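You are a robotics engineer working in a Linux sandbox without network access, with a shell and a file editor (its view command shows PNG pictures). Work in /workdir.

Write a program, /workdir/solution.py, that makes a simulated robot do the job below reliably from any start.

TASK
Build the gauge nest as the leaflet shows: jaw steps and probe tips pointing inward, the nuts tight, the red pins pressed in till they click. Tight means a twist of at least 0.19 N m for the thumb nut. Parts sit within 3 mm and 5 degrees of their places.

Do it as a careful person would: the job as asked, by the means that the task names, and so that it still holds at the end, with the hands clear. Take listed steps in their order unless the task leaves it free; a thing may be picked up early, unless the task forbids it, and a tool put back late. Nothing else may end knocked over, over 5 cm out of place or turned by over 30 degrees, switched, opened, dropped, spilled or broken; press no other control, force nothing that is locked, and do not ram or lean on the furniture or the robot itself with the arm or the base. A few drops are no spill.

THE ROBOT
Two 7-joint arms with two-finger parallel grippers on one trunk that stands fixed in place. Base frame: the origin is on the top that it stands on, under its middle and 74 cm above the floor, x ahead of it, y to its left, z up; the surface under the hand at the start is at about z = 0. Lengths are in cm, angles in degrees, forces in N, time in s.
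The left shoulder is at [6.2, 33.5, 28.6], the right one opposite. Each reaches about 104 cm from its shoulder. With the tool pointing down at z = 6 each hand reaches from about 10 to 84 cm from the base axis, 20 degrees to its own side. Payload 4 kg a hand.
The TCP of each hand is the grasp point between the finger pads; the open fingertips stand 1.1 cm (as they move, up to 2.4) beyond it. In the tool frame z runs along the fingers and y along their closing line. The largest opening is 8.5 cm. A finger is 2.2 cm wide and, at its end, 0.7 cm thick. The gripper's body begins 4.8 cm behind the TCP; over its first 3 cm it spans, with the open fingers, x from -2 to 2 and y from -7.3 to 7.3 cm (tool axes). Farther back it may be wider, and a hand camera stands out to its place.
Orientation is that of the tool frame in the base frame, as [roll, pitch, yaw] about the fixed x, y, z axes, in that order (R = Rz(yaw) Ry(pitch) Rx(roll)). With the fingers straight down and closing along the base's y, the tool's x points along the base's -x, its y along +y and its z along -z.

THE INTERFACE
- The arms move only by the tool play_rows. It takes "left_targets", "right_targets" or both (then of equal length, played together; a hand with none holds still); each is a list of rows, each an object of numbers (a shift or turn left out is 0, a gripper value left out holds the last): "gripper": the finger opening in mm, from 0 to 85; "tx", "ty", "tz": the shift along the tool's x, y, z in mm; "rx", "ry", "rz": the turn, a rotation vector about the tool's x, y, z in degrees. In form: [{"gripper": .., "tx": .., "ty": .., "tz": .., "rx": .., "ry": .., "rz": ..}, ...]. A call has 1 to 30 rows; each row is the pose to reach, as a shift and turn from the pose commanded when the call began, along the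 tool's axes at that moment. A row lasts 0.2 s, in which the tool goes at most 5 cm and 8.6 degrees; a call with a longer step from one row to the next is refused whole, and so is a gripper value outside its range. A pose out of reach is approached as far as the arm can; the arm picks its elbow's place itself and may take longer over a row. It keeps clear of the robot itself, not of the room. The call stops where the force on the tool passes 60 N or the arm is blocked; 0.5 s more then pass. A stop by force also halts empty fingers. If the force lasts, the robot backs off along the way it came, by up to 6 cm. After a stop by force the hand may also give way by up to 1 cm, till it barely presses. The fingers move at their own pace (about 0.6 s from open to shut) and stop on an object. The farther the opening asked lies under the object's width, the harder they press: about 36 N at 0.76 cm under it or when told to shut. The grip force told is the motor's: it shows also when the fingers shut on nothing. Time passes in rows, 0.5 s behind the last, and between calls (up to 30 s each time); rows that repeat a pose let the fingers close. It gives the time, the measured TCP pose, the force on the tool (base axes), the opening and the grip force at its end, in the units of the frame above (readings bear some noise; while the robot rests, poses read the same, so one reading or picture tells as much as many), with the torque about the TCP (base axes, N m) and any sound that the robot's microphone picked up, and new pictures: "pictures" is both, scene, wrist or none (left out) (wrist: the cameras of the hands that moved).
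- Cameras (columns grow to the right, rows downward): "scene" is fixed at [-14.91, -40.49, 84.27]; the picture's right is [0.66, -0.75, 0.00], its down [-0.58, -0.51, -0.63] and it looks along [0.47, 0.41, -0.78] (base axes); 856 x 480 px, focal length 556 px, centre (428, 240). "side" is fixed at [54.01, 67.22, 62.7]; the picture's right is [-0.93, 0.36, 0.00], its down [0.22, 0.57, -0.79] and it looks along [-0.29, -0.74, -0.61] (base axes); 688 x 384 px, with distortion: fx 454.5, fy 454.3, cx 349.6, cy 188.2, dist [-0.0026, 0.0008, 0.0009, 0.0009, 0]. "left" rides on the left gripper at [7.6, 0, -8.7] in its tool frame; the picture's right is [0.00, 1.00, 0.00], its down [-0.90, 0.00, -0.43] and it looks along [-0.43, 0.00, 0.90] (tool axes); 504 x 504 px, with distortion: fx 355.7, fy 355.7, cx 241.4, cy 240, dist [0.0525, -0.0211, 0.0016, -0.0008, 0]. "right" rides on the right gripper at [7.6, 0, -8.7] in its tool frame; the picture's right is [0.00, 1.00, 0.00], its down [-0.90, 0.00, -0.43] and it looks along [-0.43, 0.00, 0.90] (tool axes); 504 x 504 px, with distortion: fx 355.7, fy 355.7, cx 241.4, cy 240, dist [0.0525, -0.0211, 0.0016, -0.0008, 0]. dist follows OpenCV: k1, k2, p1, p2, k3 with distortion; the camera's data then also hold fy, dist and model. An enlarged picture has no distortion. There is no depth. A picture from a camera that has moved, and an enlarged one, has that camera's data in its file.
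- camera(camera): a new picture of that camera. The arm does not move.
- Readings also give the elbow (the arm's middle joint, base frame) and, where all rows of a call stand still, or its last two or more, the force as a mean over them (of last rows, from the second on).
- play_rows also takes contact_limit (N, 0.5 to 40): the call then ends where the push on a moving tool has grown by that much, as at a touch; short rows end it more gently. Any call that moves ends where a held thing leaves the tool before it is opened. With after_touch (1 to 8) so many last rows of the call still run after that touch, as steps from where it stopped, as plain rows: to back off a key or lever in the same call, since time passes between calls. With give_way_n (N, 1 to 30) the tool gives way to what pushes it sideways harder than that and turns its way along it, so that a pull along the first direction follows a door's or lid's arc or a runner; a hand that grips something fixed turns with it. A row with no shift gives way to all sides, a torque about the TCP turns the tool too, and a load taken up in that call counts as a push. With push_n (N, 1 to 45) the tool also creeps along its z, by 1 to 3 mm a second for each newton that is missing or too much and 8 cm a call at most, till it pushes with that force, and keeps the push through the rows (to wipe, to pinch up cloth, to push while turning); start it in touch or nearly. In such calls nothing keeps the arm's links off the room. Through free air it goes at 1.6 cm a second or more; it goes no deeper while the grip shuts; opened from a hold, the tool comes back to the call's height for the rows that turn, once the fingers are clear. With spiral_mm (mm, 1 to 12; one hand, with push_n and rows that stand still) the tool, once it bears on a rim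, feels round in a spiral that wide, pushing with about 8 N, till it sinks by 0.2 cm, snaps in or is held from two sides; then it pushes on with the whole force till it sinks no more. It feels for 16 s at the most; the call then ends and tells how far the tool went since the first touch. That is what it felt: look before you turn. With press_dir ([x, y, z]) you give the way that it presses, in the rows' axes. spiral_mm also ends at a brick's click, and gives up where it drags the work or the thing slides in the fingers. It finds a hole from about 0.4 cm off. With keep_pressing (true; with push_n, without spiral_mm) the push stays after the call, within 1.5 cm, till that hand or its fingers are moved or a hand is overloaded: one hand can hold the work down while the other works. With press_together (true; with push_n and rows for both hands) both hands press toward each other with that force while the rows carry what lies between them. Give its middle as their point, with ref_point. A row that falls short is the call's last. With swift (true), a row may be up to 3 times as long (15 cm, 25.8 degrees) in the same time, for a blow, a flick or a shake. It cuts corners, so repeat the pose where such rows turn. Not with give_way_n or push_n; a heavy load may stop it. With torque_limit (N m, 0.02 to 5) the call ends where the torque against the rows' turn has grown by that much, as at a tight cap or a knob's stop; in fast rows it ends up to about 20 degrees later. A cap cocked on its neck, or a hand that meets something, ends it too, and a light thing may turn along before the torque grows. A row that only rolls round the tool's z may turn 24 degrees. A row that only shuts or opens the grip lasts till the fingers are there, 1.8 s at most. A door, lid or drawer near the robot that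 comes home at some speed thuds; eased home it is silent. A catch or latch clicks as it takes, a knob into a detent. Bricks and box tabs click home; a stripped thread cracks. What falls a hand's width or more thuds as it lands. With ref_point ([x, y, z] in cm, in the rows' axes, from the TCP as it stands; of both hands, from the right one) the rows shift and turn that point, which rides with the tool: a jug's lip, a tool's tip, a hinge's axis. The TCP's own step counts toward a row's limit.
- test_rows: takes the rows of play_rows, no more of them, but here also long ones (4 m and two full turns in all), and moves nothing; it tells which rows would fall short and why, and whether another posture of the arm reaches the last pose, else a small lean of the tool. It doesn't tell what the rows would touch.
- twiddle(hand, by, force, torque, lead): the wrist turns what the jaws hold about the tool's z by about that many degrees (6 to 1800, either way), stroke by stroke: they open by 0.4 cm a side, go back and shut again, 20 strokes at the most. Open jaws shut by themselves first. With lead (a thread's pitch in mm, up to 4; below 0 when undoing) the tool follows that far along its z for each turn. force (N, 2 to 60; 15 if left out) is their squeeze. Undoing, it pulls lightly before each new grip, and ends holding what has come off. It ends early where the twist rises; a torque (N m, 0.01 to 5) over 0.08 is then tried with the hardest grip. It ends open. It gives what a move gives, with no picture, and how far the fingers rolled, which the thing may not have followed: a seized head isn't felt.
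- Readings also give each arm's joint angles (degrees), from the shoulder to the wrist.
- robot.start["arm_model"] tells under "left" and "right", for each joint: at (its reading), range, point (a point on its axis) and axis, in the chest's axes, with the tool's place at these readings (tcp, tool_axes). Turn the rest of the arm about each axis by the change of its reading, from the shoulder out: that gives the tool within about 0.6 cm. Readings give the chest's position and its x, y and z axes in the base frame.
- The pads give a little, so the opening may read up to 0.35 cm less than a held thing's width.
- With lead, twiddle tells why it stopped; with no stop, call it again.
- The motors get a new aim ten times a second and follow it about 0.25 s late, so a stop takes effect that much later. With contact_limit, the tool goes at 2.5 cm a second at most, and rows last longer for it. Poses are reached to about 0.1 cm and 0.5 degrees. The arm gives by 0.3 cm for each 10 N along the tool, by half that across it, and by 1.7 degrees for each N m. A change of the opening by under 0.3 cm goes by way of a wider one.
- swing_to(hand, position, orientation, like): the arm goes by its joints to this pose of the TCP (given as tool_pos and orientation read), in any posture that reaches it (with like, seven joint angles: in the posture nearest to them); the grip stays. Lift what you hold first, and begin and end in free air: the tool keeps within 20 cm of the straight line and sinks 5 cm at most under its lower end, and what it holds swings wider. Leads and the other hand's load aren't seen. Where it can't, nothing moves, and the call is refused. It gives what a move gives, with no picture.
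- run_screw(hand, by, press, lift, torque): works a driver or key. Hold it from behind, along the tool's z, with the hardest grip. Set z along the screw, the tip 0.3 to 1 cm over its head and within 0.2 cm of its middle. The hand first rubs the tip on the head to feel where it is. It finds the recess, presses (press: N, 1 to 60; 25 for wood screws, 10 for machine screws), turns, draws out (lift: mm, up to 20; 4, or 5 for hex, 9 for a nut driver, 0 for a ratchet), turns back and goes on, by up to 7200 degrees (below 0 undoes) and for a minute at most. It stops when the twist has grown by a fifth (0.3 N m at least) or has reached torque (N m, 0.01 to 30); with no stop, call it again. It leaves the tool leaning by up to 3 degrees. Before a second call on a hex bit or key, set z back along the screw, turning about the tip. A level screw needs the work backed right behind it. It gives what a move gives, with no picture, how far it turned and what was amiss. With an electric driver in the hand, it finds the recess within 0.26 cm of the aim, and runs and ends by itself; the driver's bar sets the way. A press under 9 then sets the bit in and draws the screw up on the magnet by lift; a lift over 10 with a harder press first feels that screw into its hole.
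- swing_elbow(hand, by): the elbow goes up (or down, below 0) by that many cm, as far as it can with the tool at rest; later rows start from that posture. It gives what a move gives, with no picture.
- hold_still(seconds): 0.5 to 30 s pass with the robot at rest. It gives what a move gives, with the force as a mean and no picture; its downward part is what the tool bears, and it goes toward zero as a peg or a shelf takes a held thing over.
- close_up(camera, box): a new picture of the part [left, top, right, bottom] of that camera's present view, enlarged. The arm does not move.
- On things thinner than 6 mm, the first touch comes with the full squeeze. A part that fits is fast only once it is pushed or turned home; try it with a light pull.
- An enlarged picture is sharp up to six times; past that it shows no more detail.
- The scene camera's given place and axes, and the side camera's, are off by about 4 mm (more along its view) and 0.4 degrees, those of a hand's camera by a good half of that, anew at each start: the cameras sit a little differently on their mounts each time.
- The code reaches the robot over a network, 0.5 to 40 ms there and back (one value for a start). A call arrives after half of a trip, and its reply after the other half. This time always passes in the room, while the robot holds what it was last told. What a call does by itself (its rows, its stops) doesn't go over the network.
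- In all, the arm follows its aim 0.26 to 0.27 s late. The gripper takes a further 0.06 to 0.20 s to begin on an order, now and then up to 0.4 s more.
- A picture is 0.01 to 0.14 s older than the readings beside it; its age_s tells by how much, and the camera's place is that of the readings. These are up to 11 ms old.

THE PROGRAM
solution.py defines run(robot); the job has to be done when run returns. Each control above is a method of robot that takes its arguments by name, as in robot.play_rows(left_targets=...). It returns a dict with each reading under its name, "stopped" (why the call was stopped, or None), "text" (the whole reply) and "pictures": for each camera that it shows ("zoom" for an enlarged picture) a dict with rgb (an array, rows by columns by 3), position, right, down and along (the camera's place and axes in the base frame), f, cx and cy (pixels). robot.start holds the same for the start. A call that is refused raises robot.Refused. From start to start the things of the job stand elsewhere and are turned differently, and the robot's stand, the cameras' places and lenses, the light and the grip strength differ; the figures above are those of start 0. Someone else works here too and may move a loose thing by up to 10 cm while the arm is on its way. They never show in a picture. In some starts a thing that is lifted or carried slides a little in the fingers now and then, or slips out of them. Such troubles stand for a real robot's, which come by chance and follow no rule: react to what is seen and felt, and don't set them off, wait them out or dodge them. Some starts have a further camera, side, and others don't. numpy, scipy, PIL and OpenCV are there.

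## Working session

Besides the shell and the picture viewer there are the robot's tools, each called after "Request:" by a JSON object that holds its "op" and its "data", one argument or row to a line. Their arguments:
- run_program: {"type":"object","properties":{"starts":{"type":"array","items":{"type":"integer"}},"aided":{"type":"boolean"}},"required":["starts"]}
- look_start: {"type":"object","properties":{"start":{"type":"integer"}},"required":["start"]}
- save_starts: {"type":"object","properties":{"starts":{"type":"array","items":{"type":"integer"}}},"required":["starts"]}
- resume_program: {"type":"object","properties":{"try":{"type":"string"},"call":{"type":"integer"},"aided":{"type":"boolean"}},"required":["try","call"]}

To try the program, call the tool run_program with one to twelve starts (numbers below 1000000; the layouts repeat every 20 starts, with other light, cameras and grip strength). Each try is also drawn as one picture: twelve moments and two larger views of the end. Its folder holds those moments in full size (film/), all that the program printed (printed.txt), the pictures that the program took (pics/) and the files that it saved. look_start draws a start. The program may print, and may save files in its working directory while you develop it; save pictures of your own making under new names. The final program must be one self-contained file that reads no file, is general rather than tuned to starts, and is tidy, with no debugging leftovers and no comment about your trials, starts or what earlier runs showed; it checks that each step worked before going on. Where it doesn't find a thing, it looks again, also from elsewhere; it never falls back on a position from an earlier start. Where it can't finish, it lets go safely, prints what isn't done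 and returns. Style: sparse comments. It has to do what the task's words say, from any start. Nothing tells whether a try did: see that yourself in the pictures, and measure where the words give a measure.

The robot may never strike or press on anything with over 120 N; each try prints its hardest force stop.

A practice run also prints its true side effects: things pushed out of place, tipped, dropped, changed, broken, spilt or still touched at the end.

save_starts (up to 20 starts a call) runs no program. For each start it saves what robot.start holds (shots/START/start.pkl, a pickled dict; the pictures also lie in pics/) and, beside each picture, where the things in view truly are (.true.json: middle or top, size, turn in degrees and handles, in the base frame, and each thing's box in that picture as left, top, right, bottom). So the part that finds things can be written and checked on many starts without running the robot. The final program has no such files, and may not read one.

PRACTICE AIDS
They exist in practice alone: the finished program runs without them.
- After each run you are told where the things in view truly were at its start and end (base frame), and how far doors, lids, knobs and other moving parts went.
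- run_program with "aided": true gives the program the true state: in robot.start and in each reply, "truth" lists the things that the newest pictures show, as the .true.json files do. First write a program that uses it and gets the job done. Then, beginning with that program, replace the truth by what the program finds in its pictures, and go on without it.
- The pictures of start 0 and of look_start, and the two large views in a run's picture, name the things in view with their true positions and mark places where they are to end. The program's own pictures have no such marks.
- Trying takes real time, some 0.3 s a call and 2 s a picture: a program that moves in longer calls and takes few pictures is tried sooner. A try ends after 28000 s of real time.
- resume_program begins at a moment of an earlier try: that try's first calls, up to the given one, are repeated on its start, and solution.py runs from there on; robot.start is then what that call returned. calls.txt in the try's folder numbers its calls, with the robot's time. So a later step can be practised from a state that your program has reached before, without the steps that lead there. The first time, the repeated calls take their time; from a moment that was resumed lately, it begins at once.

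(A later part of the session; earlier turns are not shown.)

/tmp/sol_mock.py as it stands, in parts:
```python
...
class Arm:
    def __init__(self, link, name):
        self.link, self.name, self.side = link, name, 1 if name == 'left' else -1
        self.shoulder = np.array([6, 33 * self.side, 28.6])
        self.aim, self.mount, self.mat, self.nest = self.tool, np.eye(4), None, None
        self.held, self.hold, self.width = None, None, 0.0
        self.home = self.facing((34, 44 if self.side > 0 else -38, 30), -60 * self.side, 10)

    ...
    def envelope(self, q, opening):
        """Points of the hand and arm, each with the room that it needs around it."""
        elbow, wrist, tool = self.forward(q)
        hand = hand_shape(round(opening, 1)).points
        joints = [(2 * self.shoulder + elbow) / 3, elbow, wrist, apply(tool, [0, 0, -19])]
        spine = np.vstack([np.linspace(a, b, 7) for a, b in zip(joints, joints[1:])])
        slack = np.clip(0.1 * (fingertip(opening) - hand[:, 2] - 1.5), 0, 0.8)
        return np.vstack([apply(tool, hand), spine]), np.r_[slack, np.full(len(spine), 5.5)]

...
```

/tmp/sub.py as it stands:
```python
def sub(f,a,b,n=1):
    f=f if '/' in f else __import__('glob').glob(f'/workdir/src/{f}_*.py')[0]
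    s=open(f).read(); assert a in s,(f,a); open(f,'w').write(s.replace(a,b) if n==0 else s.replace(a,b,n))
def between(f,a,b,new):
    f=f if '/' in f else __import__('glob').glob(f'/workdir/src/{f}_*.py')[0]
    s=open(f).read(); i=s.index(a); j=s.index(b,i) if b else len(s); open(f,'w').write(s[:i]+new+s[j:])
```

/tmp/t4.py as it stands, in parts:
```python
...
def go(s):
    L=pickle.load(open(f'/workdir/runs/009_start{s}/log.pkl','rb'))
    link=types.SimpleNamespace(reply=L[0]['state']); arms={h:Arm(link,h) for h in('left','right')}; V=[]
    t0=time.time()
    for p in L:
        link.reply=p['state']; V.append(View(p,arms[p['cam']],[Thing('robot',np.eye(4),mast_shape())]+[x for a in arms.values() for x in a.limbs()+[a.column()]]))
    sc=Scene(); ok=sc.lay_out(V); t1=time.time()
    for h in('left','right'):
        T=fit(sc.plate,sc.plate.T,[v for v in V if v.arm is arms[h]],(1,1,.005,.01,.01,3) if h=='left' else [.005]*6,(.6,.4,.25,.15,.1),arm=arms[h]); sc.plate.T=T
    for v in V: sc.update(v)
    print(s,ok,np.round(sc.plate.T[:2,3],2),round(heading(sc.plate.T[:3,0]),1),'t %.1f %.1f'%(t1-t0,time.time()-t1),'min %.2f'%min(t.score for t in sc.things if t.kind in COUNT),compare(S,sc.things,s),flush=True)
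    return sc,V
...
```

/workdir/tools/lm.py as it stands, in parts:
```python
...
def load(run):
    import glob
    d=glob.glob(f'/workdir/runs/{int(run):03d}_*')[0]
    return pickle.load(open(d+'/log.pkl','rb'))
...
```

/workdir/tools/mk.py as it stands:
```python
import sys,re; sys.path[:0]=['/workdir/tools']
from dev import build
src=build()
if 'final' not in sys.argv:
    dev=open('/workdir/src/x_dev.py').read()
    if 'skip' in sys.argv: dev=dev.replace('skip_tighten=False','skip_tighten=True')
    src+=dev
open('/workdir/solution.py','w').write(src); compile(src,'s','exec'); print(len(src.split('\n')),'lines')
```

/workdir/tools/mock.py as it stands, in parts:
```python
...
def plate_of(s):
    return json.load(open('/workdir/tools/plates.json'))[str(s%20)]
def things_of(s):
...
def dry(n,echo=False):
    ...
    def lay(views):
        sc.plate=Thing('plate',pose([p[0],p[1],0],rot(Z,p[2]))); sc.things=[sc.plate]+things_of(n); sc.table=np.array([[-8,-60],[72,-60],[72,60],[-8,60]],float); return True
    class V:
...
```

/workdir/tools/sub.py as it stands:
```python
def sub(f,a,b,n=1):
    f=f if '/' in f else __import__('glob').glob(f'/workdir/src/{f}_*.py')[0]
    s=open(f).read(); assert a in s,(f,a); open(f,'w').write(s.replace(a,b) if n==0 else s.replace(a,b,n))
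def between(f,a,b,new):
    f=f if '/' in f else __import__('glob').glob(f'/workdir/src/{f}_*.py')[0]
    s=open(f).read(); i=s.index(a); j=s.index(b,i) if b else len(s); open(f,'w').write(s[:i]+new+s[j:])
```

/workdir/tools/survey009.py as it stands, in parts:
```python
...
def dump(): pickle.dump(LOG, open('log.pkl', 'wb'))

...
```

View /workdir/runs/011_start7/film.png

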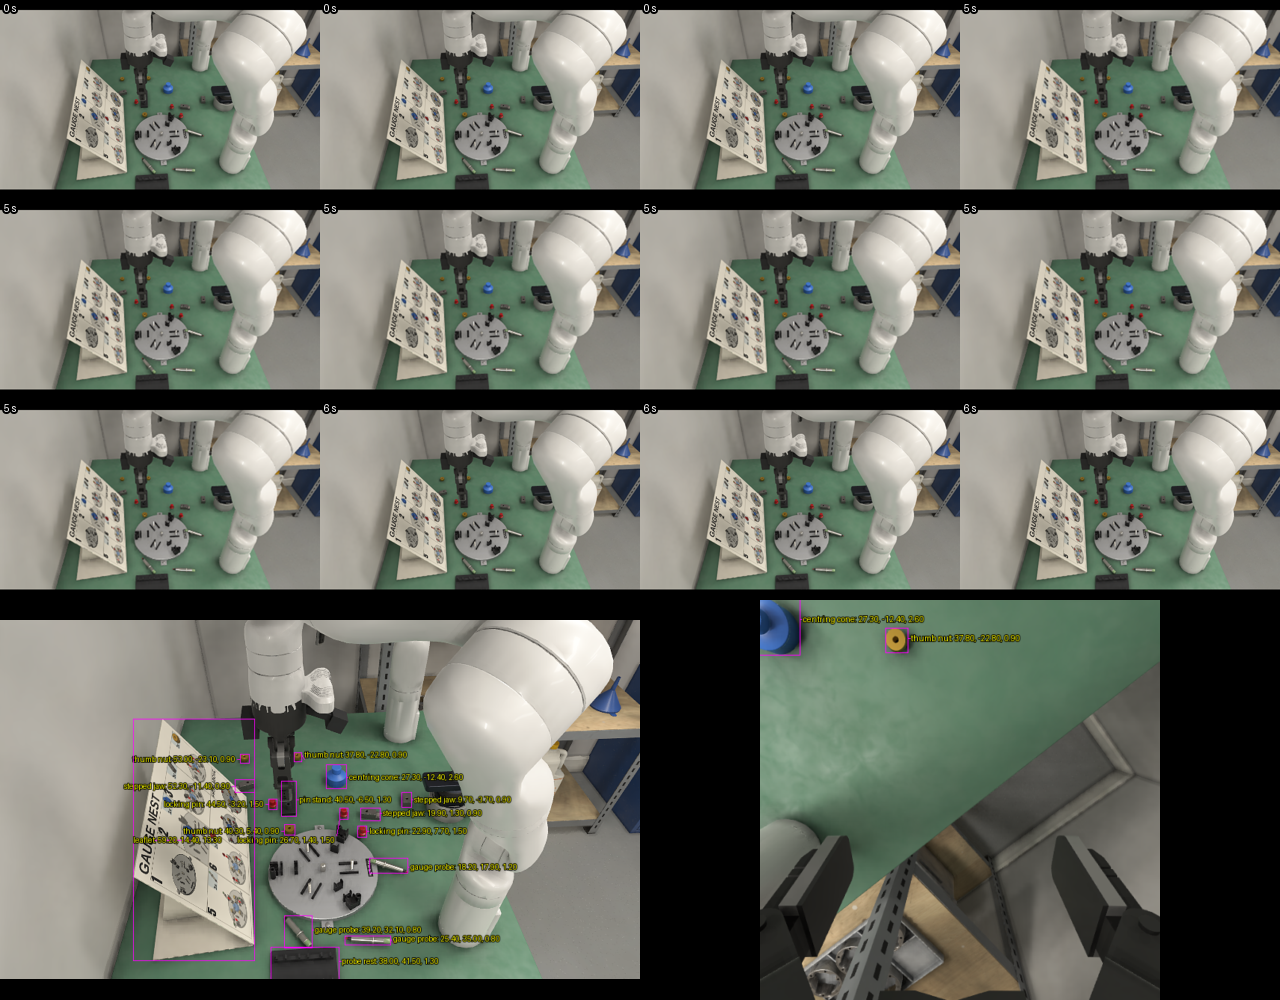

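```bash
cd /workdir; export OMP_NUM_THREADS=1 OPENBLAS_NUM_THREADS=1; sed -i 's/for x in a.limbs()+\[a.column()\]/for x in a.body()/; s/print(s,ok,/print(s,ok,np.r_[sc.table.min(0),sc.table.max(0)],/' /tmp/t4.py; cp /tmp/t4.py tools/t4.py; (python tools/t4.py 0 1 2 3 4 5 > /tmp/a1.txt 2>&1 &); sleep 2; python tools/t4.py 6 7 8 9 10 11 > /tmp/a2.txt 2>&1; sleep 10; cat /tmp/a1.txt /tmp/a2.txt | cut -c1-420
```

```text
0 True [-11.  -51.5  68.   68.5] [27.98 13.  ] 0.1 t 2.2 12.9 min 0.42 ['nut[12.4, -23.6, 0.9] e[-0.4, 0.1, -0.7] s0.91 n1', 'EXTRA rest[33.0, 36.5, 1.2] s0.78']
1 True [ -5.  -56.   71.   68.5] [33.02  7.99] -0.0 t 2.3 10.8 min 0.47 []
2 True [ -5.5 -61.   71.   66.5] [32.97  3.02] -0.1 t 1.9 10.4 min 0.58 ['EXTRA rest[37.1, 31.4, 1.2] s0.86']
3 True [ -5.5 -55.5  71.   69. ] [33.03  8.  ] 0.0 t 2.7 13.2 min 0.53 ['jaw[22.9, -19.7, 0.9] e[0.0, -0.1, 0.2] yaw2 up0.98 s0.53 n3', 'MISS nut[21.2, -4.3, 0.9]']
4 True [ -5.5 -46.   71.   68.5] [33.   18.01] -0.0 t 1.8 11.4 min 0.51 []
5 True [ -5.5 -46.   71.   68.5] [32.96 18.06] 0.0 t 2.1 9.5 min 0.55 []
6 True [ -5.5 -56.   71.5  69. ] [33.03  8.09] -0.0 t 2.2 13.8 min 0.56 ['jaw[12.8, -21.6, 0.9] e[-0.0, 0.1, 0.0] yaw-179 up-1.00 s0.56 n1', 'MISS nut[20.2, -6.7, 0.9]']
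7 True [ -5.  -46.   71.   68.5] [32.91 17.99] -0.0 t 1.9 11.7 min 0.42 ['MISS jaw[19.9, 1.3, 0.9]', 'EXTRA jaw[34.4, 41.7, 0.9] s0.42']
8 True [ -5.  -55.5  71.   68.5] [33.05  8.02] -0.1 t 2.1 12.3 min 0.46 []
9 True [ -5.5 -65.5  71.   62. ] [32.98 -1.99] 0.1 t 2.0 11.1 min 0.41 ['probe[30.1, 11.6, 0.8] e[0.1, -0.5, -0.3] s0.64 n1', 'MISS leaflet[60.3, -5.2, 13.3]', 'EXTRA leaflet[60.9, -9.3, 13.3] s0.00']
10 True [ -5.5 -60.5  71.   67. ] [33.02  2.96] -0.0 t 2.0 10.7 min 0.42 []
11 True [ -5.5 -56.5  71.   68.5] [32.98  8.01] -0.0 t 3.1 12.7 min 0.53 ['MISS jaw[9.3, 2.5, 0.9]', 'EXTRA jaw[39.6, -20.0, 0.9] s0.53']
```

```bash
cd /workdir; export OMP_NUM_THREADS=1 OPENBLAS_NUM_THREADS=1; python - <<'EOF'
import sys; sys.path[:0]=['tools']
from sub import *
sub('d','(34, 44 if self.side > 0 else -38, 30), -60 * self.side, 10)','(32, 53 if self.side > 0 else -36, 30), -60 * self.side, 10)')
sub('d','joints = [(2 * self.shoulder + elbow) / 3, elbow','joints = [(self.shoulder + elbow) / 2, elbow')
sub('tools/mock.py','np.array([[-8,-60],[72,-60],[72,60],[-8,60]],float)','np.array([[-38,-64],[38,-64],[38,64],[-38,64]],float)+p[:2]')
import json
P=json.load(open('tools/plates.json'))
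for k,v in P.items(): P[k]=[28 if v[0]<30 else 33, 3+5*round((v[1]-3)/5),0]
json.dump(P,open('tools/plates.json','w'))
EOF
timeout 500 python tools/mock.py 7 2>&1 | tail -20;  cat /tmp/mock7.txt | cut -c1-170 | grep -v ' \. ' | sed -n 10,70p
```

```text
7 open 0 picks 14 troubles 0 sim 366 cpu 33
  31.9 #10   calibrate right [<__main__.dry.<locals>.V object at 0x7fcb3fcfbe10> <__main__.dry.<locals>.V object at 0x7fcb3eec4050> <__main__.dry.<locals>.V object at 0x7
  31.9 #10     go right P[32.48, 18.48, 10.33]z[0.15, -0.14, -0.98]y-133
  38.2 #11     go right P[33.69, 17.96, 16.16]z[0.21, -0.01, -0.98]y-93
  40.6 #12     go right P[32.84, 17.31, 10.33]z[0.05, 0.2, -0.98]y-13
  45.3 #13     go right P[32.78, 18.05, 14.22]z[-0.2, 0.05, -0.98]y77
  49.9 #14   <- calibrate [<__main__.dry.<locals>.V object at 0x7fcb3fd43240> <__main__.dry.<locals>.V object at 0x7fcb3fd43350> <__main__.dry.<locals>.V object at 0x7fcb
  49.9 #14   calibrate left [<__main__.dry.<locals>.V object at 0x7fcb3f366120> <__main__.dry.<locals>.V object at 0x7fcb3f399810> <__main__.dry.<locals>.V object at 0x7f
  49.9 #14     go left P[31.99, 16.96, 10.25]z[0.0, 0.0, -1.0]y136
  49.9 #14       go right P[32.0, -36.0, 30.0]z[0.1, 0.14, -0.98]y-37
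  57.6 #16     go left P[32.95, 17.31, 16.16]z[-0.01, -0.21, -0.98]y176
  59.1 #17     go left P[34.41, 17.65, 10.25]z[0.0, 0.0, -1.0]y-104
  64.0 #18     go left P[33.77, 21.08, 13.86]z[0.0, 0.0, -1.0]y-14
  68.2 #19   <- calibrate [<__main__.dry.<locals>.V object at 0x7fcb3f342300> <__main__.dry.<locals>.V object at 0x7fcb3f3423f0> <__main__.dry.<locals>.V object at 0x7fcb
  68.2 #19 <- survey None plate[33.0, 18.0, 2.15]z[0.0, 0.0, 1.0]x[1.0, 0.0, 0.0]s0.00; cone[27.3, -12.4, 2.6]z[0.0, 0.0, 1.0]x[0.12, -0.99, 0.0]s0.00; jaw[52.3, -11.4, 0
  68.2 #19 step
  68.2 #19   pick cone[27.3, -12.4, 2.6]z[0.0, 0.0, 1.0]x[0.12, -0.99, 0.0]s0.00 [cone0]
  68.2 #19     approach cone[27.3, -12.4, 2.6]z[0.0, 0.0, 1.0]x[0.12, -0.99, 0.0]s0.00 [cone0]
  68.2 #19       <- grasp cone[27.3, -12.4, 2.6]z[0.0, 0.0, 1.0]x[0.12, -0.99, 0.0]s0.00 G(left P[27.3, -12.4, 6.18]z[0.0, 0.0, -1.0]y-83 w2.6 o4.1)  cpu0.7
  68.2 #19       go left P[27.3, -12.4, 18.18]z[0.0, 0.0, -1.0]y-83
  70.7 #20       <- grasp cone[27.3, -12.4, 2.6]z[0.0, 0.0, 1.0]x[0.12, -0.99, 0.0]s0.00 G(left P[27.3, -12.4, 6.18]z[0.0, 0.0, -1.0]y-83 w2.6 o4.1)  cpu0.4
  70.7 #20     <- approach G(left P[27.3, -12.4, 6.18]z[0.0, 0.0, -1.0]y-83 w2.6 o4.1)  cpu1.2
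  76.6 #26   <- pick left  cpu1.2
  76.6 #26   deliver left [cone0]
  76.6 #26     go left P[33.0, 18.0, 10.58]z[-0.0, -0.0, -1.0]y-75
  79.9 #28     <- measure_hold left True hold [-0.0, -0.0, 6.177] z[-0.0, -0.0, -1.0] x[-0.0, 1.0, -0.0] cpu0.0
  79.9 #28     insert left P[33.0, 18.0, 7.38]z[-0.0, -0.0, -1.0]y-75 cone0 False
  82.6 #31     <- insert True  cpu0.0
  82.6 #31     release left P[33.0, 18.0, 1.2]z[0.0, -0.0, 1.0]y15 cone0
  85.7 #34       confirm left cone[33.0, 18.0, 3.8]z[0.0, -0.0, 1.0]x[0.26, -0.97, -0.0]s0.00
  85.7 #34       <- confirm True  cpu0.0
  85.7 #34 step
  85.7 #34   pick jaw[19.9, 1.3, 0.9]z[0.0, 0.0, 1.0]x[-0.98, 0.21, 0.0]s0.00 [jaw0 jaw1 jaw2]
  85.7 #34     approach jaw[19.9, 1.3, 0.9]z[0.0, 0.0, 1.0]x[-0.98, 0.21, 0.0]s0.00 [jaw0 jaw1 jaw2]
  85.7 #34       <- grasp jaw[19.9, 1.3, 0.9]z[0.0, 0.0, 1.0]x[-0.98, 0.21, 0.0]s0.00 G(left P[20.37, 1.2, 3.26]z[0.0, 0.0, -1.0]y-102 w1.98 o3.5)  cpu0.4
  85.7 #34       go left P[20.37, 1.2, 15.26]z[0.0, 0.0, -1.0]y-102
  88.8 #36       <- grasp jaw[19.9, 1.3, 0.9]z[0.0, 0.0, 1.0]x[-0.98, 0.21, 0.0]s0.00 G(left P[20.37, 1.2, 3.26]z[0.0, 0.0, -1.0]y-102 w1.98 o3.5)  cpu0.2
  88.8 #36     <- approach G(left P[20.37, 1.2, 3.26]z[0.0, 0.0, -1.0]y-102 w1.98 o3.5)  cpu0.7
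  95.0 #42   <- pick left  cpu0.7
  95.0 #42   deliver left [jaw0 jaw1 jaw2]
  95.0 #42     go left P[35.94, 12.91, 8.76]z[0.0, 0.0, -1.0]y-150
  99.0 #43     <- measure_hold left True hold [-0.5, 0.0, 3.257] z[0.0, -0.0, -1.0] x[-1.0, -0.0, -0.0] cpu0.0
  99.0 #43     insert left P[35.94, 12.91, 4.46]z[-0.0, -0.0, -1.0]y-150 jaw2 False
 101.7 #46     <- insert True  cpu0.0
 101.7 #46     release left P[35.69, 13.34, 1.2]z[0.0, 0.0, 1.0]y-150 jaw2
 104.7 #49       confirm left jaw[35.7, 13.32, 2.1]z[0.0, 0.0, 1.0]x[-0.5, 0.87, 0.0]s0.00
 104.7 #49       <- confirm True  cpu0.0
 104.7 #49 step
 104.7 #49   pick jaw[9.7, -3.7, 0.9]z[0.0, 0.0, 1.0]x[-0.14, -0.99, 0.0]s0.00 [jaw0 jaw1]
 104.7 #49     approach jaw[9.7, -3.7, 0.9]z[0.0, 0.0, 1.0]x[-0.14, -0.99, 0.0]s0.00 [jaw0 jaw1]
 104.7 #49       <- grasp jaw[9.7, -3.7, 0.9]z[0.0, 0.0, 1.0]x[-0.14, -0.99, 0.0]s0.00 G(left P[9.56, -4.71, 3.09]z[0.06, 0.4, -0.91]y172 w1.98 o3.5)  cpu1.1
 104.7 #49       go left P[9.22, -7.12, 14.57]z[0.06, 0.4, -0.91]y172
 108.5 #51       <- grasp jaw[9.7, -3.7, 0.9]z[0.0, 0.0, 1.0]x[-0.14, -0.99, 0.0]s0.00 G(left P[9.56, -4.71, 3.09]z[0.06, 0.4, -0.91]y172 w1.98 o3.5)  cpu0.6
 108.5 #51     <- approach G(left P[9.56, -4.71, 3.09]z[0.06, 0.4, -0.91]y172 w1.98 o3.5)  cpu1.7
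 114.4 #57   <- pick left  cpu1.7
 114.4 #57   deliver left [jaw0 jaw1]
 114.4 #57     go left P[28.0, -8.02, 4.79]z[-0.0, 0.41, -0.91]y-180
 116.0 #58     <- measure_hold left True hold [0.346, 0.0, 3.226] z[-0.407, -0.0, -0.914] x[0.914, 0.0, -0.407] cpu0.0
 116.0 #58     set_down left P[28.0, -8.02, 3.09]z[-0.0, 0.41, -0.91]y-180
 117.7 #60     <- set_down True  cpu0.0
 117.7 #60     release left P[28.0, -7.02, 0.0]z[0.0, -0.0, 1.0]y0 None
 120.5 #63 step
```

```bash
cd /workdir; export OMP_NUM_THREADS=1 OPENBLAS_NUM_THREADS=1; python tools/mk.py; (timeout 3000 python tools/mock.py 0 1 2 3 4 5 6 8 9 10 > /tmp/m1.txt 2>&1 &) ; (sleep 3; timeout 3000 python tools/mock.py 11 12 13 14 15 16 17 18 19 > /tmp/m2.txt 2>&1 &)
```

```text
1676 lines
```

Request:
{"op": "run_program", "data": {
  "starts": [7]
}}

```text
start 7: the program ran to its end; ended at 939 s after 346 calls; force stops 0; side effects: none; picture: runs/012_start7/film.png
truly, at the start (base frame, cm): centring cone middle [27.3, -12.4, 2.6], turned -83.0 degrees; stepped jaw middle [52.3, -11.4, 0.9], turned -160.0 degrees; gauge probe middle [18.2, 17.9, 1.2], turned -18.0 degrees; stepped jaw middle [9.7, -3.7, 0.9], turned 82.0 degrees; gauge probe middle [25.4, 35.0, 0.8], turned 171.0 degrees; stepped jaw middle [19.9, 1.3, 0.9], turned -12.0 degrees; gauge probe middle [39.2, 32.1, 0.8], turned 125.0 degrees; thumb nut middle [40.3, 5.4, 0.9], turned 24.0 degrees; locking pin middle [26.7, 1.4, 1.5], turned -126.0 degrees; thumb nut middle [53.0, -23.1, 0.9], turned 43.0 degrees; locking pin middle [44.5, -3.2, 1.5], turned -164.0 degrees; thumb nut middle [37.8, -22.8, 0.9], turned -158.0 degrees; locking pin middle [22.9, 7.7, 1.5], turned -123.0 degrees; leaflet middle [59.2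, 14.4, 13.3], turned -85.0 degrees; pin stand middle [40.5, -6.5, 1.3], turned -90.0 degrees; probe rest middle [38.0, 41.5, 1.3], turned -90.0 degrees
truly, at the end (base frame, cm): centring cone middle [33.0, 18.0, 3.8], turned -18.0 degrees; stepped jaw middle [27.6, 18.0, 2.1], turned 180.0 degrees; gauge probe middle [18.2, 17.9, 1.2], turned -18.0 degrees; stepped jaw middle [35.7, 22.7, 2.1], turned 60.0 degrees; gauge probe middle [25.4, 35.0, 0.8], turned 171.0 degrees; stepped jaw middle [35.7, 13.3, 2.1], turned -60.0 degrees; gauge probe middle [39.2, 32.1, 0.8], turned 125.0 degrees; thumb nut middle [26.6, 18.0, 3.8], turned 36.0 degrees; locking pin middle [26.7, 1.4, 1.5], turned -126.0 degrees; thumb nut middle [36.2, 12.5, 3.8], turned 26.0 degrees; locking pin middle [44.5, -3.2, 1.5], turned -164.0 degrees; thumb nut middle [39.4, -25.3, 0.9], turned -171.0 degrees; locking pin middle [22.9, 7.7, 1.5], turned -123.0 degrees; probe rest middle [38.0, 41.5, 1.3], turned -90.0 degrees; pin stand middle [40.5, -6.5, 1.3], turned -90.0 degrees; steel ring middle [-3.7, -60.4, 37.5], turned -110.0 degrees
Trying again: the nut slipped out
Trying again: no way to take the nut
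Trying again: no way to take the nut
Trying again: no way to take the nut
Trying again: no way to take the nut
Trying again: no way to take the nut
Trying again: no way to take the nut
Trying again: no way to take the nut
Trying again: no way to take the nut
Trying again: no way to take the nut
Trying again: no way to take the nut
Trying again: no way to take the nut
Trying again: no way to take the nut
Trying again: no way to take the nut
Trying again: no way to take the nut
Trying again: no way to take the nut
Trying again: no way to take the nut
Trying again: no way to take the nut
Trying again: no way to take the nut
Trying again: no way to take the nut
Trying again: no way to take the nut
Trying again: no way to take the nut
Trying again: no way to take the nut
Trying again: no way to take the nut
Trying again: no way to take the nut
Trying again: no way to take the nut
Trying again: no way to take the nut
Trying again: no way to take the nut
Trying again: no way to take the nut
Trying again: no way to take the nut
Trying again: no way to take the nut
Trying again: no way to take the nut
Trying again: no way to take the nut
Trying again: no way to take the nut
Trying again: no way to take the nut
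Trying again: no way to take the nut
Trying again: no way to take the nut
Trying again: no way to take the nut
Trying again: no way to take the nut
Trying again: no way to take the nut
Trying again: no way to take the nut
Trying again: swing_to was refused: it found no way there; nothing moved
Trying again: swing_to was refused: it found no way there; nothing moved
Trying again: swing_to was refused: it found no way there; nothing moved
Trying again: swing_to was refused: it found no way there; nothing moved
Trying again: swing_to was refused: it found no way there; nothing moved
Trying again: swing_to was refused: it found no way there; nothing moved
Trying again: swing_to was refused: it found no way there; nothing moved
Trying again: swing_to was refused: it found no way there; nothing moved
Not done: nut 1, probe 1, probe 2, probe 3, pin 1, pin 2, pin 3
```

```bash
cd /workdir; cat /tmp/m1.txt /tmp/m2.txt; grep -n -E 'calibrate|survey' runs/012_start7/log.txt | grep '<-' | sed 's/\[V[^]]*\]//' | cut -c1-1200; awk '/ step/{n++} n==2' runs/012_start7/log.txt | sed "s/[a-z]* joints allow a turn about the tool's z of: [^]]*]//" | cut -c1-200
```

```text
0 open 0 picks 16 troubles 0 sim 458 cpu 57
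Trying again: no free way for the left arm
Trying again: no free way for the left arm
Trying again: no free way for the left arm
Trying again: no free way for the left arm
Trying again: no free way for the left arm
Trying again: no free way for the left arm
Trying again: no free way for the left arm
Trying again: no free way for the left arm
Trying again: no free way for the left arm
Trying again: no free way for the left arm
Trying again: no free way for the left arm
Trying again: no free way for the left arm
Trying again: no free way for the left arm
Trying again: no free way for the left arm
Trying again: no free way for the left arm
Trying again: no free way for the left arm
Trying again: no free way for the left arm
Trying again: no free way for the left arm
Trying again: no free way for the left arm
Trying again: no free way for the left arm
Trying again: no free way for the left arm
Trying again: no free way for the left arm
Trying again: no free way for the left arm
Trying again: no free way for the left arm
Trying again: no free way for the left arm
Trying again: no free way for the left arm
Trying again: no free way for the left arm
Trying again: no free way for the left arm
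Trying again: no free way for the left arm
Trying again: no free way for the left arm
Trying again: no free way for the left arm
Trying again: no free way for the left arm
Trying again: no free way for the left arm
Trying again: no free way for the left arm
Trying again: no free way for the left arm
Trying again: no free way for the left arm
Trying again: no free way for the left arm
Trying again: no free way for the left arm
Trying again: no free way for the left arm
Trying again: no free way for the left arm
Trying again: no free way for the left arm
Trying again: no free way for the left arm
Trying again: no free way for the left arm
Trying again: no free way for the left arm
Trying again: no free way for the left arm
Trying again: no free way for the left arm
Trying again: no free way for the left arm
Trying again: no free way for the left arm
Trying again: no free way for the left arm
Trying again: no free way for the left arm
Trying again: no free way for the left arm
Trying again: no free way for the left arm
Trying again: no free way for the left arm
Trying again: no free way for the left arm
Trying again: no free way for the left arm
Trying again: no free way for the left arm
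Trying again: no free way for the left arm
1 open 13 picks 60 troubles 58 sim 118 cpu 118
Trying again: no way to take the pin
Trying again: no way to take the pin
Trying again: no way to take the pin
Trying again: no way to take the pin
Trying again: no way to take the pin
Trying again: no way to take the pin
Trying again: no way to take the pin
Trying again: no way to take the pin
Trying again: no way to take the pin
Trying again: no way to take the pin
Trying again: no way to take the pin
Trying again: no way to take the pin
Trying again: no way to take the pin
Trying again: no way to take the pin
Trying again: no way to take the pin
Trying again: no way to take the pin
Trying again: no way to take the pin
Trying again: no way to take the pin
Trying again: no way to take the pin
Trying again: no way to take the pin
Trying again: no way to take the pin
Trying again: no way to take the pin
Trying again: no way to take the pin
Trying again: no way to take the pin
Trying again: no way to take the pin
Trying again: no way to take the pin
Trying again: no way to take the pin
Trying again: no way to take the pin
Trying again: no way to take the pin
Trying again: no way to take the pin
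Trying again: no way to take the pin
Trying again: no way to take the pin
Trying again: no way to take the pin
Trying again: no way to take the pin
Trying again: no way to take the pin
Trying again: no way to take the pin
Trying again: no way to take the pin
Trying again: no way to take the pin
Trying again: no way to take the pin
Trying again: no way to take the pin
Trying again: no way to take the pin
Trying again: no way to take the pin
Trying again: no way to take the pin
2 open 1 picks 60 troubles 44 sim 468 cpu 98
3 open 0 picks 14 troubles 0 sim 399 cpu 34
4 open 0 picks 16 troubles 0 sim 438 cpu 48
5 open 0 picks 16 troubles 0 sim 417 cpu 35
Trying again: no free way for the left arm
Trying again: no free way for the left arm
Trying again: no free way for the left arm
Trying again: no free way for the left arm
Trying again: no free way for the left arm
Trying again: no free way for the left arm
Trying again: no free way for the left arm
Trying again: no free way for the left arm
Trying again: no free way for the left arm
Trying again: no free way for the left arm
Trying again: no free way for the left arm
Trying again: no free way for the left arm
Trying again: no free way for the left arm
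Trying again: no free way for the left arm
Trying again: no free way for the left arm
Trying again: no free way for the left arm
Trying again: no free way for the left arm
Trying again: no free way for the left arm
Trying again: no free way for the left arm
Trying again: no free way for the left arm
Trying again: no free way for the left arm
Trying again: no free way for the left arm
Trying again: no free way for the left arm
Trying again: no free way for the left arm
Trying again: no free way for the left arm
Trying again: no free way for the left arm
Trying again: no free way for the left arm
Trying again: no free way for the left arm
Trying again: no free way for the left arm
Trying again: no free way for the left arm
Trying again: no free way for the left arm
Trying again: no free way for the left arm
Trying again: no free way for the left arm
Trying again: no free way for the left arm
Trying again: no free way for the left arm
Trying again: no free way for the left arm
Trying again: no free way for the left arm
Trying again: no free way for the left arm
Trying again: no free way for the left arm
Trying again: no free way for the left arm
Trying again: no free way for the left arm
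Trying again: no free way for the left arm
Trying again: no free way for the left arm
Trying again: no free way for the left arm
Trying again: no free way for the left arm
Trying again: no free way for the left arm
Trying again: no free way for the left arm
6 open 1 picks 41 troubles 48 sim 395 cpu 132
Trying again: no free way for the left arm
Trying again: no free way for the left arm
Trying again: no loose pin is to be seen
Trying again: no loose pin is to be seen
Trying again: no loose pin is to be seen
Trying again: no loose pin is to be seen
Trying again: no loose pin is to be seen
Trying again: no loose pin is to be seen
Trying again: no loose pin is to be seen
Trying again: no loose pin is to be seen
Trying again: no loose pin is to be seen
Trying again: no loose pin is to be seen
Trying again: no loose pin is to be seen
Trying again: no loose pin is to be seen
Trying again: no loose pin is to be seen
Trying again: no loose pin is to be seen
Trying again: no loose pin is to be seen
Trying again: no loose pin is to be seen
Trying again: no loose pin is to be seen
Trying again: no loose pin is to be seen
Trying again: no loose pin is to be seen
Trying again: no loose pin is to be seen
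Trying again: no loose pin is to be seen
Trying again: no loose pin is to be seen
Trying again: no loose pin is to be seen
Trying again: no loose pin is to be seen
Trying again: no loose pin is to be seen
Trying again: no loose pin is to be seen
Trying again: no loose pin is to be seen
Trying again: no loose pin is to be seen
Trying again: no loose pin is to be seen
Trying again: no loose pin is to be seen
Trying again: no loose pin is to be seen
Trying again: no loose pin is to be seen
Trying again: no loose pin is to be seen
Trying again: no loose pin is to be seen
Trying again: no loose pin is to be seen
Trying again: no loose pin is to be seen
Trying again: no loose pin is to be seen
Trying again: no loose pin is to be seen
Trying again: no loose pin is to be seen
Trying again: no loose pin is to be seen
Trying again: no loose pin is to be seen
Trying again: no loose pin is to be seen
Trying again: no loose pin is to be seen
8 open 1 picks 16 troubles 46 sim 3606 cpu 104
Trying again: no way to take the probe
Trying again: no way to take the probe
Trying again: no way to take the probe
Trying again: no way to take the probe
Trying again: no way to take the probe
Trying again: no way to take the probe
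Trying again: no way to take the probe
Trying again: no way to take the probe
Trying again: no way to take the probe
Trying again: no way to take the probe
Trying again: no way to take the probe
Trying again: no way to take the probe
Trying again: no way to take the probe
Trying again: no way to take the probe
Trying again: no way to take the probe
Trying again: no way to take the probe
Trying again: no way to take the probe
Trying again: no way to take the probe
Trying again: no way to take the probe
Trying again: no way to take the probe
Trying again: no way to take the probe
Trying again: no way to take the probe
Trying again: no way to take the probe
Trying again: no way to take the probe
Trying again: no way to take the probe
Trying again: no way to take the probe
Trying again: no way to take the probe
Trying again: no way to take the probe
Trying again: no way to take the probe
Trying again: no way to take the probe
Trying again: no way to take the probe
Trying again: no way to take the probe
Trying again: no way to take the probe
Trying again: no way to take the probe
Trying again: no way to take the probe
Trying again: no way to take the probe
Trying again: no way to take the probe
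Trying again: no way to take the probe
Trying again: no way to take the probe
Trying again: no way to take the probe
Trying again: no way to take the probe
Trying again: no way to take the probe
Trying again: no way to take the probe
Trying again: no way to take the probe
Trying again: no way to take the probe
Trying again: no way to take the probe
Trying again: no way to take the probe
9 open 4 picks 60 troubles 48 sim 401 cpu 62
Trying again: no free way for the left arm
10 open 0 picks 15 troubles 1 sim 379 cpu 21
Trying again: no free way for the left arm
Trying again: no free way for the left arm
Trying again: no free way for the left arm
Trying again: no free way for the left arm
Trying again: no free way for the left arm
Trying again: no free way for the left arm
Trying again: no free way for the left arm
Trying again: no free way for the left arm
Trying again: no free way for the left arm
Trying again: no free way for the left arm
Trying again: no free way for the left arm
Trying again: no free way for the left arm
Trying again: no free way for the left arm
Trying again: no free way for the left arm
Trying again: no free way for the left arm
Trying again: no free way for the left arm
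Trying again: no free way for the left arm
Trying again: no free way for the left arm
Trying again: no free way for the left arm
Trying again: no free way for the left arm
Trying again: no free way for the left arm
Trying again: no free way for the left arm
Trying again: no free way for the left arm
Trying again: no free way for the left arm
Trying again: no free way for the left arm
Trying again: no free way for the left arm
Trying again: no free way for the left arm
Trying again: no free way for the left arm
Trying again: no free way for the left arm
Trying again: no free way for the left arm
Trying again: no free way for the left arm
Trying again: no free way for the left arm
Trying again: no free way for the left arm
Trying again: no free way for the left arm
Trying again: no free way for the left arm
Trying again: no free way for the left arm
Trying again: no free way for the left arm
Trying again: no free way for the left arm
Trying again: no free way for the left arm
Trying again: no free way for the left arm
Trying again: no free way for the left arm
Trying again: no free way for the left arm
Trying again: no free way for the left arm
Trying again: no free way for the left arm
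Trying again: no free way for the left arm
Trying again: no free way for the left arm
Trying again: no free way for the left arm
Trying again: no free way for the left arm
Trying again: no free way for the left arm
Trying again: no free way for the left arm
11 open 7 picks 60 troubles 51 sim 240 cpu 139
12 open 0 picks 15 troubles 0 sim 390 cpu 39
13 open 0 picks 14 troubles 0 sim 404 cpu 64
Trying again: no free way for the right arm
Trying again: no loose probe is to be seen
Trying again: no loose probe is to be seen
Trying again: no loose probe is to be seen
Trying again: no loose probe is to be seen
Trying again: no loose probe is to be seen
Trying again: no loose probe is to be seen
Trying again: no loose probe is to be seen
Trying again: no loose probe is to be seen
Trying again: no loose probe is to be seen
Trying again: no loose probe is to be seen
Trying again: no loose probe is to be seen
Trying again: no loose probe is to be seen
Trying again: no loose probe is to be seen
Trying again: no loose probe is to be seen
Trying again: no loose probe is to be seen
Trying again: no loose probe is to be seen
Trying again: no loose probe is to be seen
Trying again: no loose probe is to be seen
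Trying again: no loose probe is to be seen
Trying again: no loose probe is to be seen
Trying again: no loose probe is to be seen
Trying again: no loose probe is to be seen
Trying again: no loose probe is to be seen
Trying again: no loose probe is to be seen
Trying again: no loose probe is to be seen
Trying again: no loose probe is to be seen
Trying again: no loose probe is to be seen
Trying again: no loose probe is to be seen
Trying again: no loose probe is to be seen
Trying again: no loose probe is to be seen
Trying again: no loose probe is to be seen
Trying again: no loose probe is to be seen
Trying again: no loose probe is to be seen
Trying again: no loose probe is to be seen
Trying again: no loose probe is to be seen
Trying again: no loose probe is to be seen
Trying again: no loose probe is to be seen
Trying again: no loose probe is to be seen
Trying again: no loose probe is to be seen
Trying again: no loose probe is to be seen
Trying again: no loose probe is to be seen
Trying again: no loose probe is to be seen
Trying again: no loose probe is to be seen
Trying again: no loose probe is to be seen
Trying again: no loose probe is to be seen
Trying again: no loose probe is to be seen
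Trying again: no loose probe is to be seen
14 open 4 picks 12 troubles 49 sim 5539 cpu 195
Trying again: no way to take the probe
Trying again: no way to take the probe
Trying again: no way to take the probe
15 open 10 picks 60 troubles 3 sim 894 cpu 281
Trying again: no free way for the left arm
16 open 0 picks 17 troubles 1 sim 469 cpu 27
Trying again: no free way for the right arm
Trying again: no way to take the probe
Trying again: no way to take the probe
Trying again: no way to take the probe
Trying again: no way to take the probe
Trying again: no way to take the probe
Trying again: no way to take the probe
Trying again: no way to take the probe
Trying again: no way to take the probe
Trying again: no way to take the probe
Trying again: no way to take the probe
Trying again: no way to take the probe
Trying again: no way to take the probe
Trying again: no way to take the probe
Trying again: no way to take the probe
Trying again: no way to take the probe
Trying again: no way to take the probe
Trying again: no way to take the probe
Trying again: no way to take the probe
Trying again: no way to take the probe
Trying again: no way to take the probe
Trying again: no way to take the probe
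Trying again: no way to take the probe
Trying again: no way to take the probe
Trying again: no way to take the probe
Trying again: no way to take the probe
Trying again: no way to take the probe
Trying again: no way to take the probe
Trying again: no way to take the probe
Trying again: no way to take the probe
Trying again: no way to take the probe
Trying again: no way to take the probe
Trying again: no way to take the probe
Trying again: no way to take the probe
Trying again: no way to take the probe
Trying again: no way to take the probe
Trying again: no way to take the probe
Trying again: no way to take the probe
Trying again: no way to take the probe
Trying again: no way to take the probe
Trying again: no way to take the probe
Trying again: no way to take the probe
Trying again: no way to take the probe
Trying again: no way to take the probe
Trying again: no way to take the probe
Trying again: no way to take the probe
Trying again: no way to take the probe
17 open 4 picks 60 troubles 48 sim 432 cpu 59
Trying again: no way to take the probe
Trying again: no way to take the probe
Trying again: no way to take the probe
Trying again: no way to take the probe
Trying again: no way to take the probe
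Trying again: no way to take the probe
Trying again: no way to take the probe
Trying again: no way to take the probe
Trying again: no way to take the probe
Trying again: no way to take the probe
Trying again: no way to take the probe
Trying again: no way to take the probe
Trying again: no way to take the probe
Trying again: no way to take the probe
Trying again: no way to take the probe
Trying again: no way to take the probe
Trying again: no way to take the probe
Trying again: no way to take the probe
Trying again: no way to take the probe
Trying again: no way to take the probe
Trying again: no way to take the probe
Trying again: no way to take the probe
Trying again: no way to take the probe
Trying again: no way to take the probe
Trying again: no way to take the probe
Trying again: no way to take the probe
Trying again: no way to take the probe
Trying again: no way to take the probe
Trying again: no way to take the probe
18 open 4 picks 60 troubles 30 sim 633 cpu 101
39:  61.5 #24   <- calibrate  mount [0.04, -0.06, 0.17] [-0.25, -0.29, 0.11] nest P[33.02, 18.02, 0.0]z[0.0, 0.0, 1.0]y90 -0.04 cpu4.9
55:  85.6 #33   <- calibrate  mount [-0.05, 0.08, 0.13] [-0.05, 0.04, -0.1] nest P[32.94, 18.01, 0.01]z[0.0, 0.0, 1.0]y90 0.09 cpu4.9
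73:  85.6 #33 <- survey None plate[32.95, 18.02, 2.16]z[0.0, 0.0, 1.0]x[1.0, 0.0, -0.0]s0.00; leaflet[59.38, 14.5, 13.25]z[0.0, -0.0, 1.0]x[0.1, -1.0, -0.0]s0.00; rest[37.92, 41.52, 1.25]z[0.0, -0.0, 1.0]x[0.0, 1.0, 0.0]s0.88; probe[39.19, 32.18, 0.78]z[0.55, -0.84, -0.05]x[0.15, 0.04, 0.99]s0.63; jaw[19.87, 1.29, 0.9]z[-0.0, -0.0, 1.0]x[-0.98, 0.2, -0.0]s0.93; probe[25.33, 34.9, 0.78]z[0.99, -0.16, -0.05]x[0.06, 0.01, 1.0]s0.50; probe[18.18, 17.82, 1.27]z[-0.94, 0.29, -0.2]x[-0.25, -0.15, 0.96]s0.62; nut[40.28, 5.41, 0.86]z[0.0, -0.0, 1.0]x[-0.01, -1.0, -0.0]s0.89; pin[44.47, -3.21, 1.5]z[0.0, -0.0, 1.0]x[0.99, -0.17, -0.0]s0.77; pin[22.88, 7.67, 1.5]z[-0.0, -0.0, 1.0]x[0.97, -0.25, 0.0]s0.56; pin[26.68, 1.39, 1.5]z[-0.0, -0.0, 1.0]x[0.98, 0.21, 0.0]s0.50; stand[40.37, -6.49, 1.25]z[0.0, -0.0, 1.0]x[-0.02, 1.0, 0.0]s0.68; cone[27.31, -12.38, 2.6]z[-0.0, 0.0, 1.0]x[1.0, -0.04, 0.0]s0.77; jaw[52.23, -11.39, 0.91]z[-0.0, 0.0, 1.0]x[0.94, 0.33, 0.0]s0.78; nut[37.79, -22.8, 0.86]z[0.0, -0.0, 1.0]x[0.99, 0.13, -0.0]s0.78; nut[52.93, -23.1, 0.86]z[0.0, -0.0, 1.0]x[1.0, 0.03, -0.0]s0.93; jaw[9.71, -3.73, 0.89]z[-0.0, -0.0, 1.0]x[-0.14, -0.99, -0.0]s0.74 cpu29.9
 134.4 #55 step
 134.4 #55   pick jaw[19.85, 1.3, 0.9]z[-0.0, -0.0, 1.0]x[-0.98, 0.2, -0.0]s0.62 [jaw0 jaw1 jaw2]
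 134.4 #55     approach jaw[19.85, 1.3, 0.9]z[-0.0, -0.0, 1.0]x[-0.98, 0.2, -0.0]s0.62 [jaw0 jaw1 jaw2]
 134.4 #55       <- grasp jaw[19.85, 1.3, 0.9]z[-0.0, -0.0, 1.0]x[-0.98, 0.2, -0.0]s0.62 G(left P[20.32, 1.2, 3.26]z[0.0, 0.0, -1.0]y-102 w1.98 o3.5)  cpu0.3
 134.4 #55       go left P[20.32, 1.2, 15.26]z[0.0, 0.0, -1.0]y-102
 137.6 #56         . swing_to left   [20.27, 1.19, 15.21] F [0.1, 0.7, -1.4] w 3.21 
 138.7 #57       . play_rows left 1  [20.27, 1.2, 15.2] F [-1.1, 0.3, 0.6] w 5.98 
 138.7 #58       look left V58 f363
 138.7 #59       look left V59 f1662
 138.7 #59       <- examine jaw[19.83, 1.3, 0.9]z[-0.0, 0.0, 1.0]x[-0.98, 0.2, -0.0]s0.86 True  cpu0.7
 138.7 #59       <- grasp jaw[19.83, 1.3, 0.9]z[-0.0, 0.0, 1.0]x[-0.98, 0.2, -0.0]s0.86 G(left P[20.3, 1.2, 3.26]z[-0.0, -0.0, -1.0]y-102 w1.98 o3.5)  cpu0.1
 138.7 #59     <- approach G(left P[20.3, 1.2, 3.26]z[-0.0, -0.0, -1.0]y-102 w1.98 o3.5)  cpu2.1
 141.6 #60     . play_rows left 1  [20.27, 1.2, 15.2] F [0.2, 0.5, 0.4] w 3.5 
 142.9 #61     . play_rows left 4  [20.28, 1.24, 5.55] F [0.0, 0.6, -0.2] w 3.5 
 142.9 #62     look left V62 f1066
 144.7 #63     . play_rows left 5 {'contact_limit': 6} [20.26, 1.15, 3.3] F [0.0, -0.5, -0.2] w 3.5 
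 145.7 #64     . play_rows left 1  [20.26, 1.15, 3.28] F [-0.5, -0.3, 0.2] w 2.0 
 146.8 #65     . play_rows left 3  [20.29, 1.22, 4.74] F [-0.5, -0.6, -0.7] w 2.0 
 147.8 #66     . play_rows left 2  [20.31, 1.28, 10.26] F [0.4, 0.2, -1.2] w 2.0 
 147.8 #66   <- pick left  cpu2.3
 147.8 #66   deliver left [jaw0 jaw1 jaw2]
 147.8 #66     go left P[35.88, 12.96, 8.81]z[-0.0, -0.0, -1.0]y-150
 152.7 #67       . swing_to left   [35.87, 12.94, 8.79] F [-0.3, -0.3, -1.4] w 2.0 
 152.7 #68       look left V68 f927
 152.7 #68     <- measure_hold left True hold [-0.462, 0.01, 3.294] z[-0.008, 0.002, -1.0] x[-1.0, -0.0, 0.008] cpu0.4
 152.7 #68     insert left P[35.9, 12.95, 4.5]z[-0.01, 0.01, -1.0]y-150 jaw2 False
 153.8 #69       . play_rows left 1  [35.94, 12.91, 7.86] F [0.7, -0.3, -0.8] w 2.0 
 155.6 #70       . play_rows left 6 {'contact_limit': 4} [35.89, 12.95, 7.23] F [-0.3, -0.2, -2.2] w 2.0 
 160.0 #71       . play_rows left 19 {'contact_limit': 6} [35.92, 12.93, 4.5] F [-0.6, 0.8, 1.1] w 2.0  | stopped in row 19 (left hand): the force on the tool changed by as much as was asked; the comm
 160.0 #71     <- insert True  cpu0.0
 160.0 #71     release left P[35.64, 13.36, 1.21]z[0.0, 0.0, 1.0]y-150 jaw2
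 161.2 #72       . play_rows left 1  [35.92, 12.93, 4.49] F [0.2, 0.1, 0.1] w 2.56 
 162.3 #73       . play_rows left 3  [35.93, 12.96, 6.59] F [0.0, 0.4, 0.0] w 2.56 
 163.4 #74       . play_rows left 3  [35.93, 12.94, 12.52] F [-1.1, -0.1, -0.3] w 2.56 
 163.4 #74       confirm left jaw[35.65, 13.34, 2.11]z[0.0, 0.0, 1.0]x[-0.5, 0.87, -0.0]s0.84
 163.4 #75         look left V75 f1420
 163.4 #75       <- confirm True  cpu0.3
```

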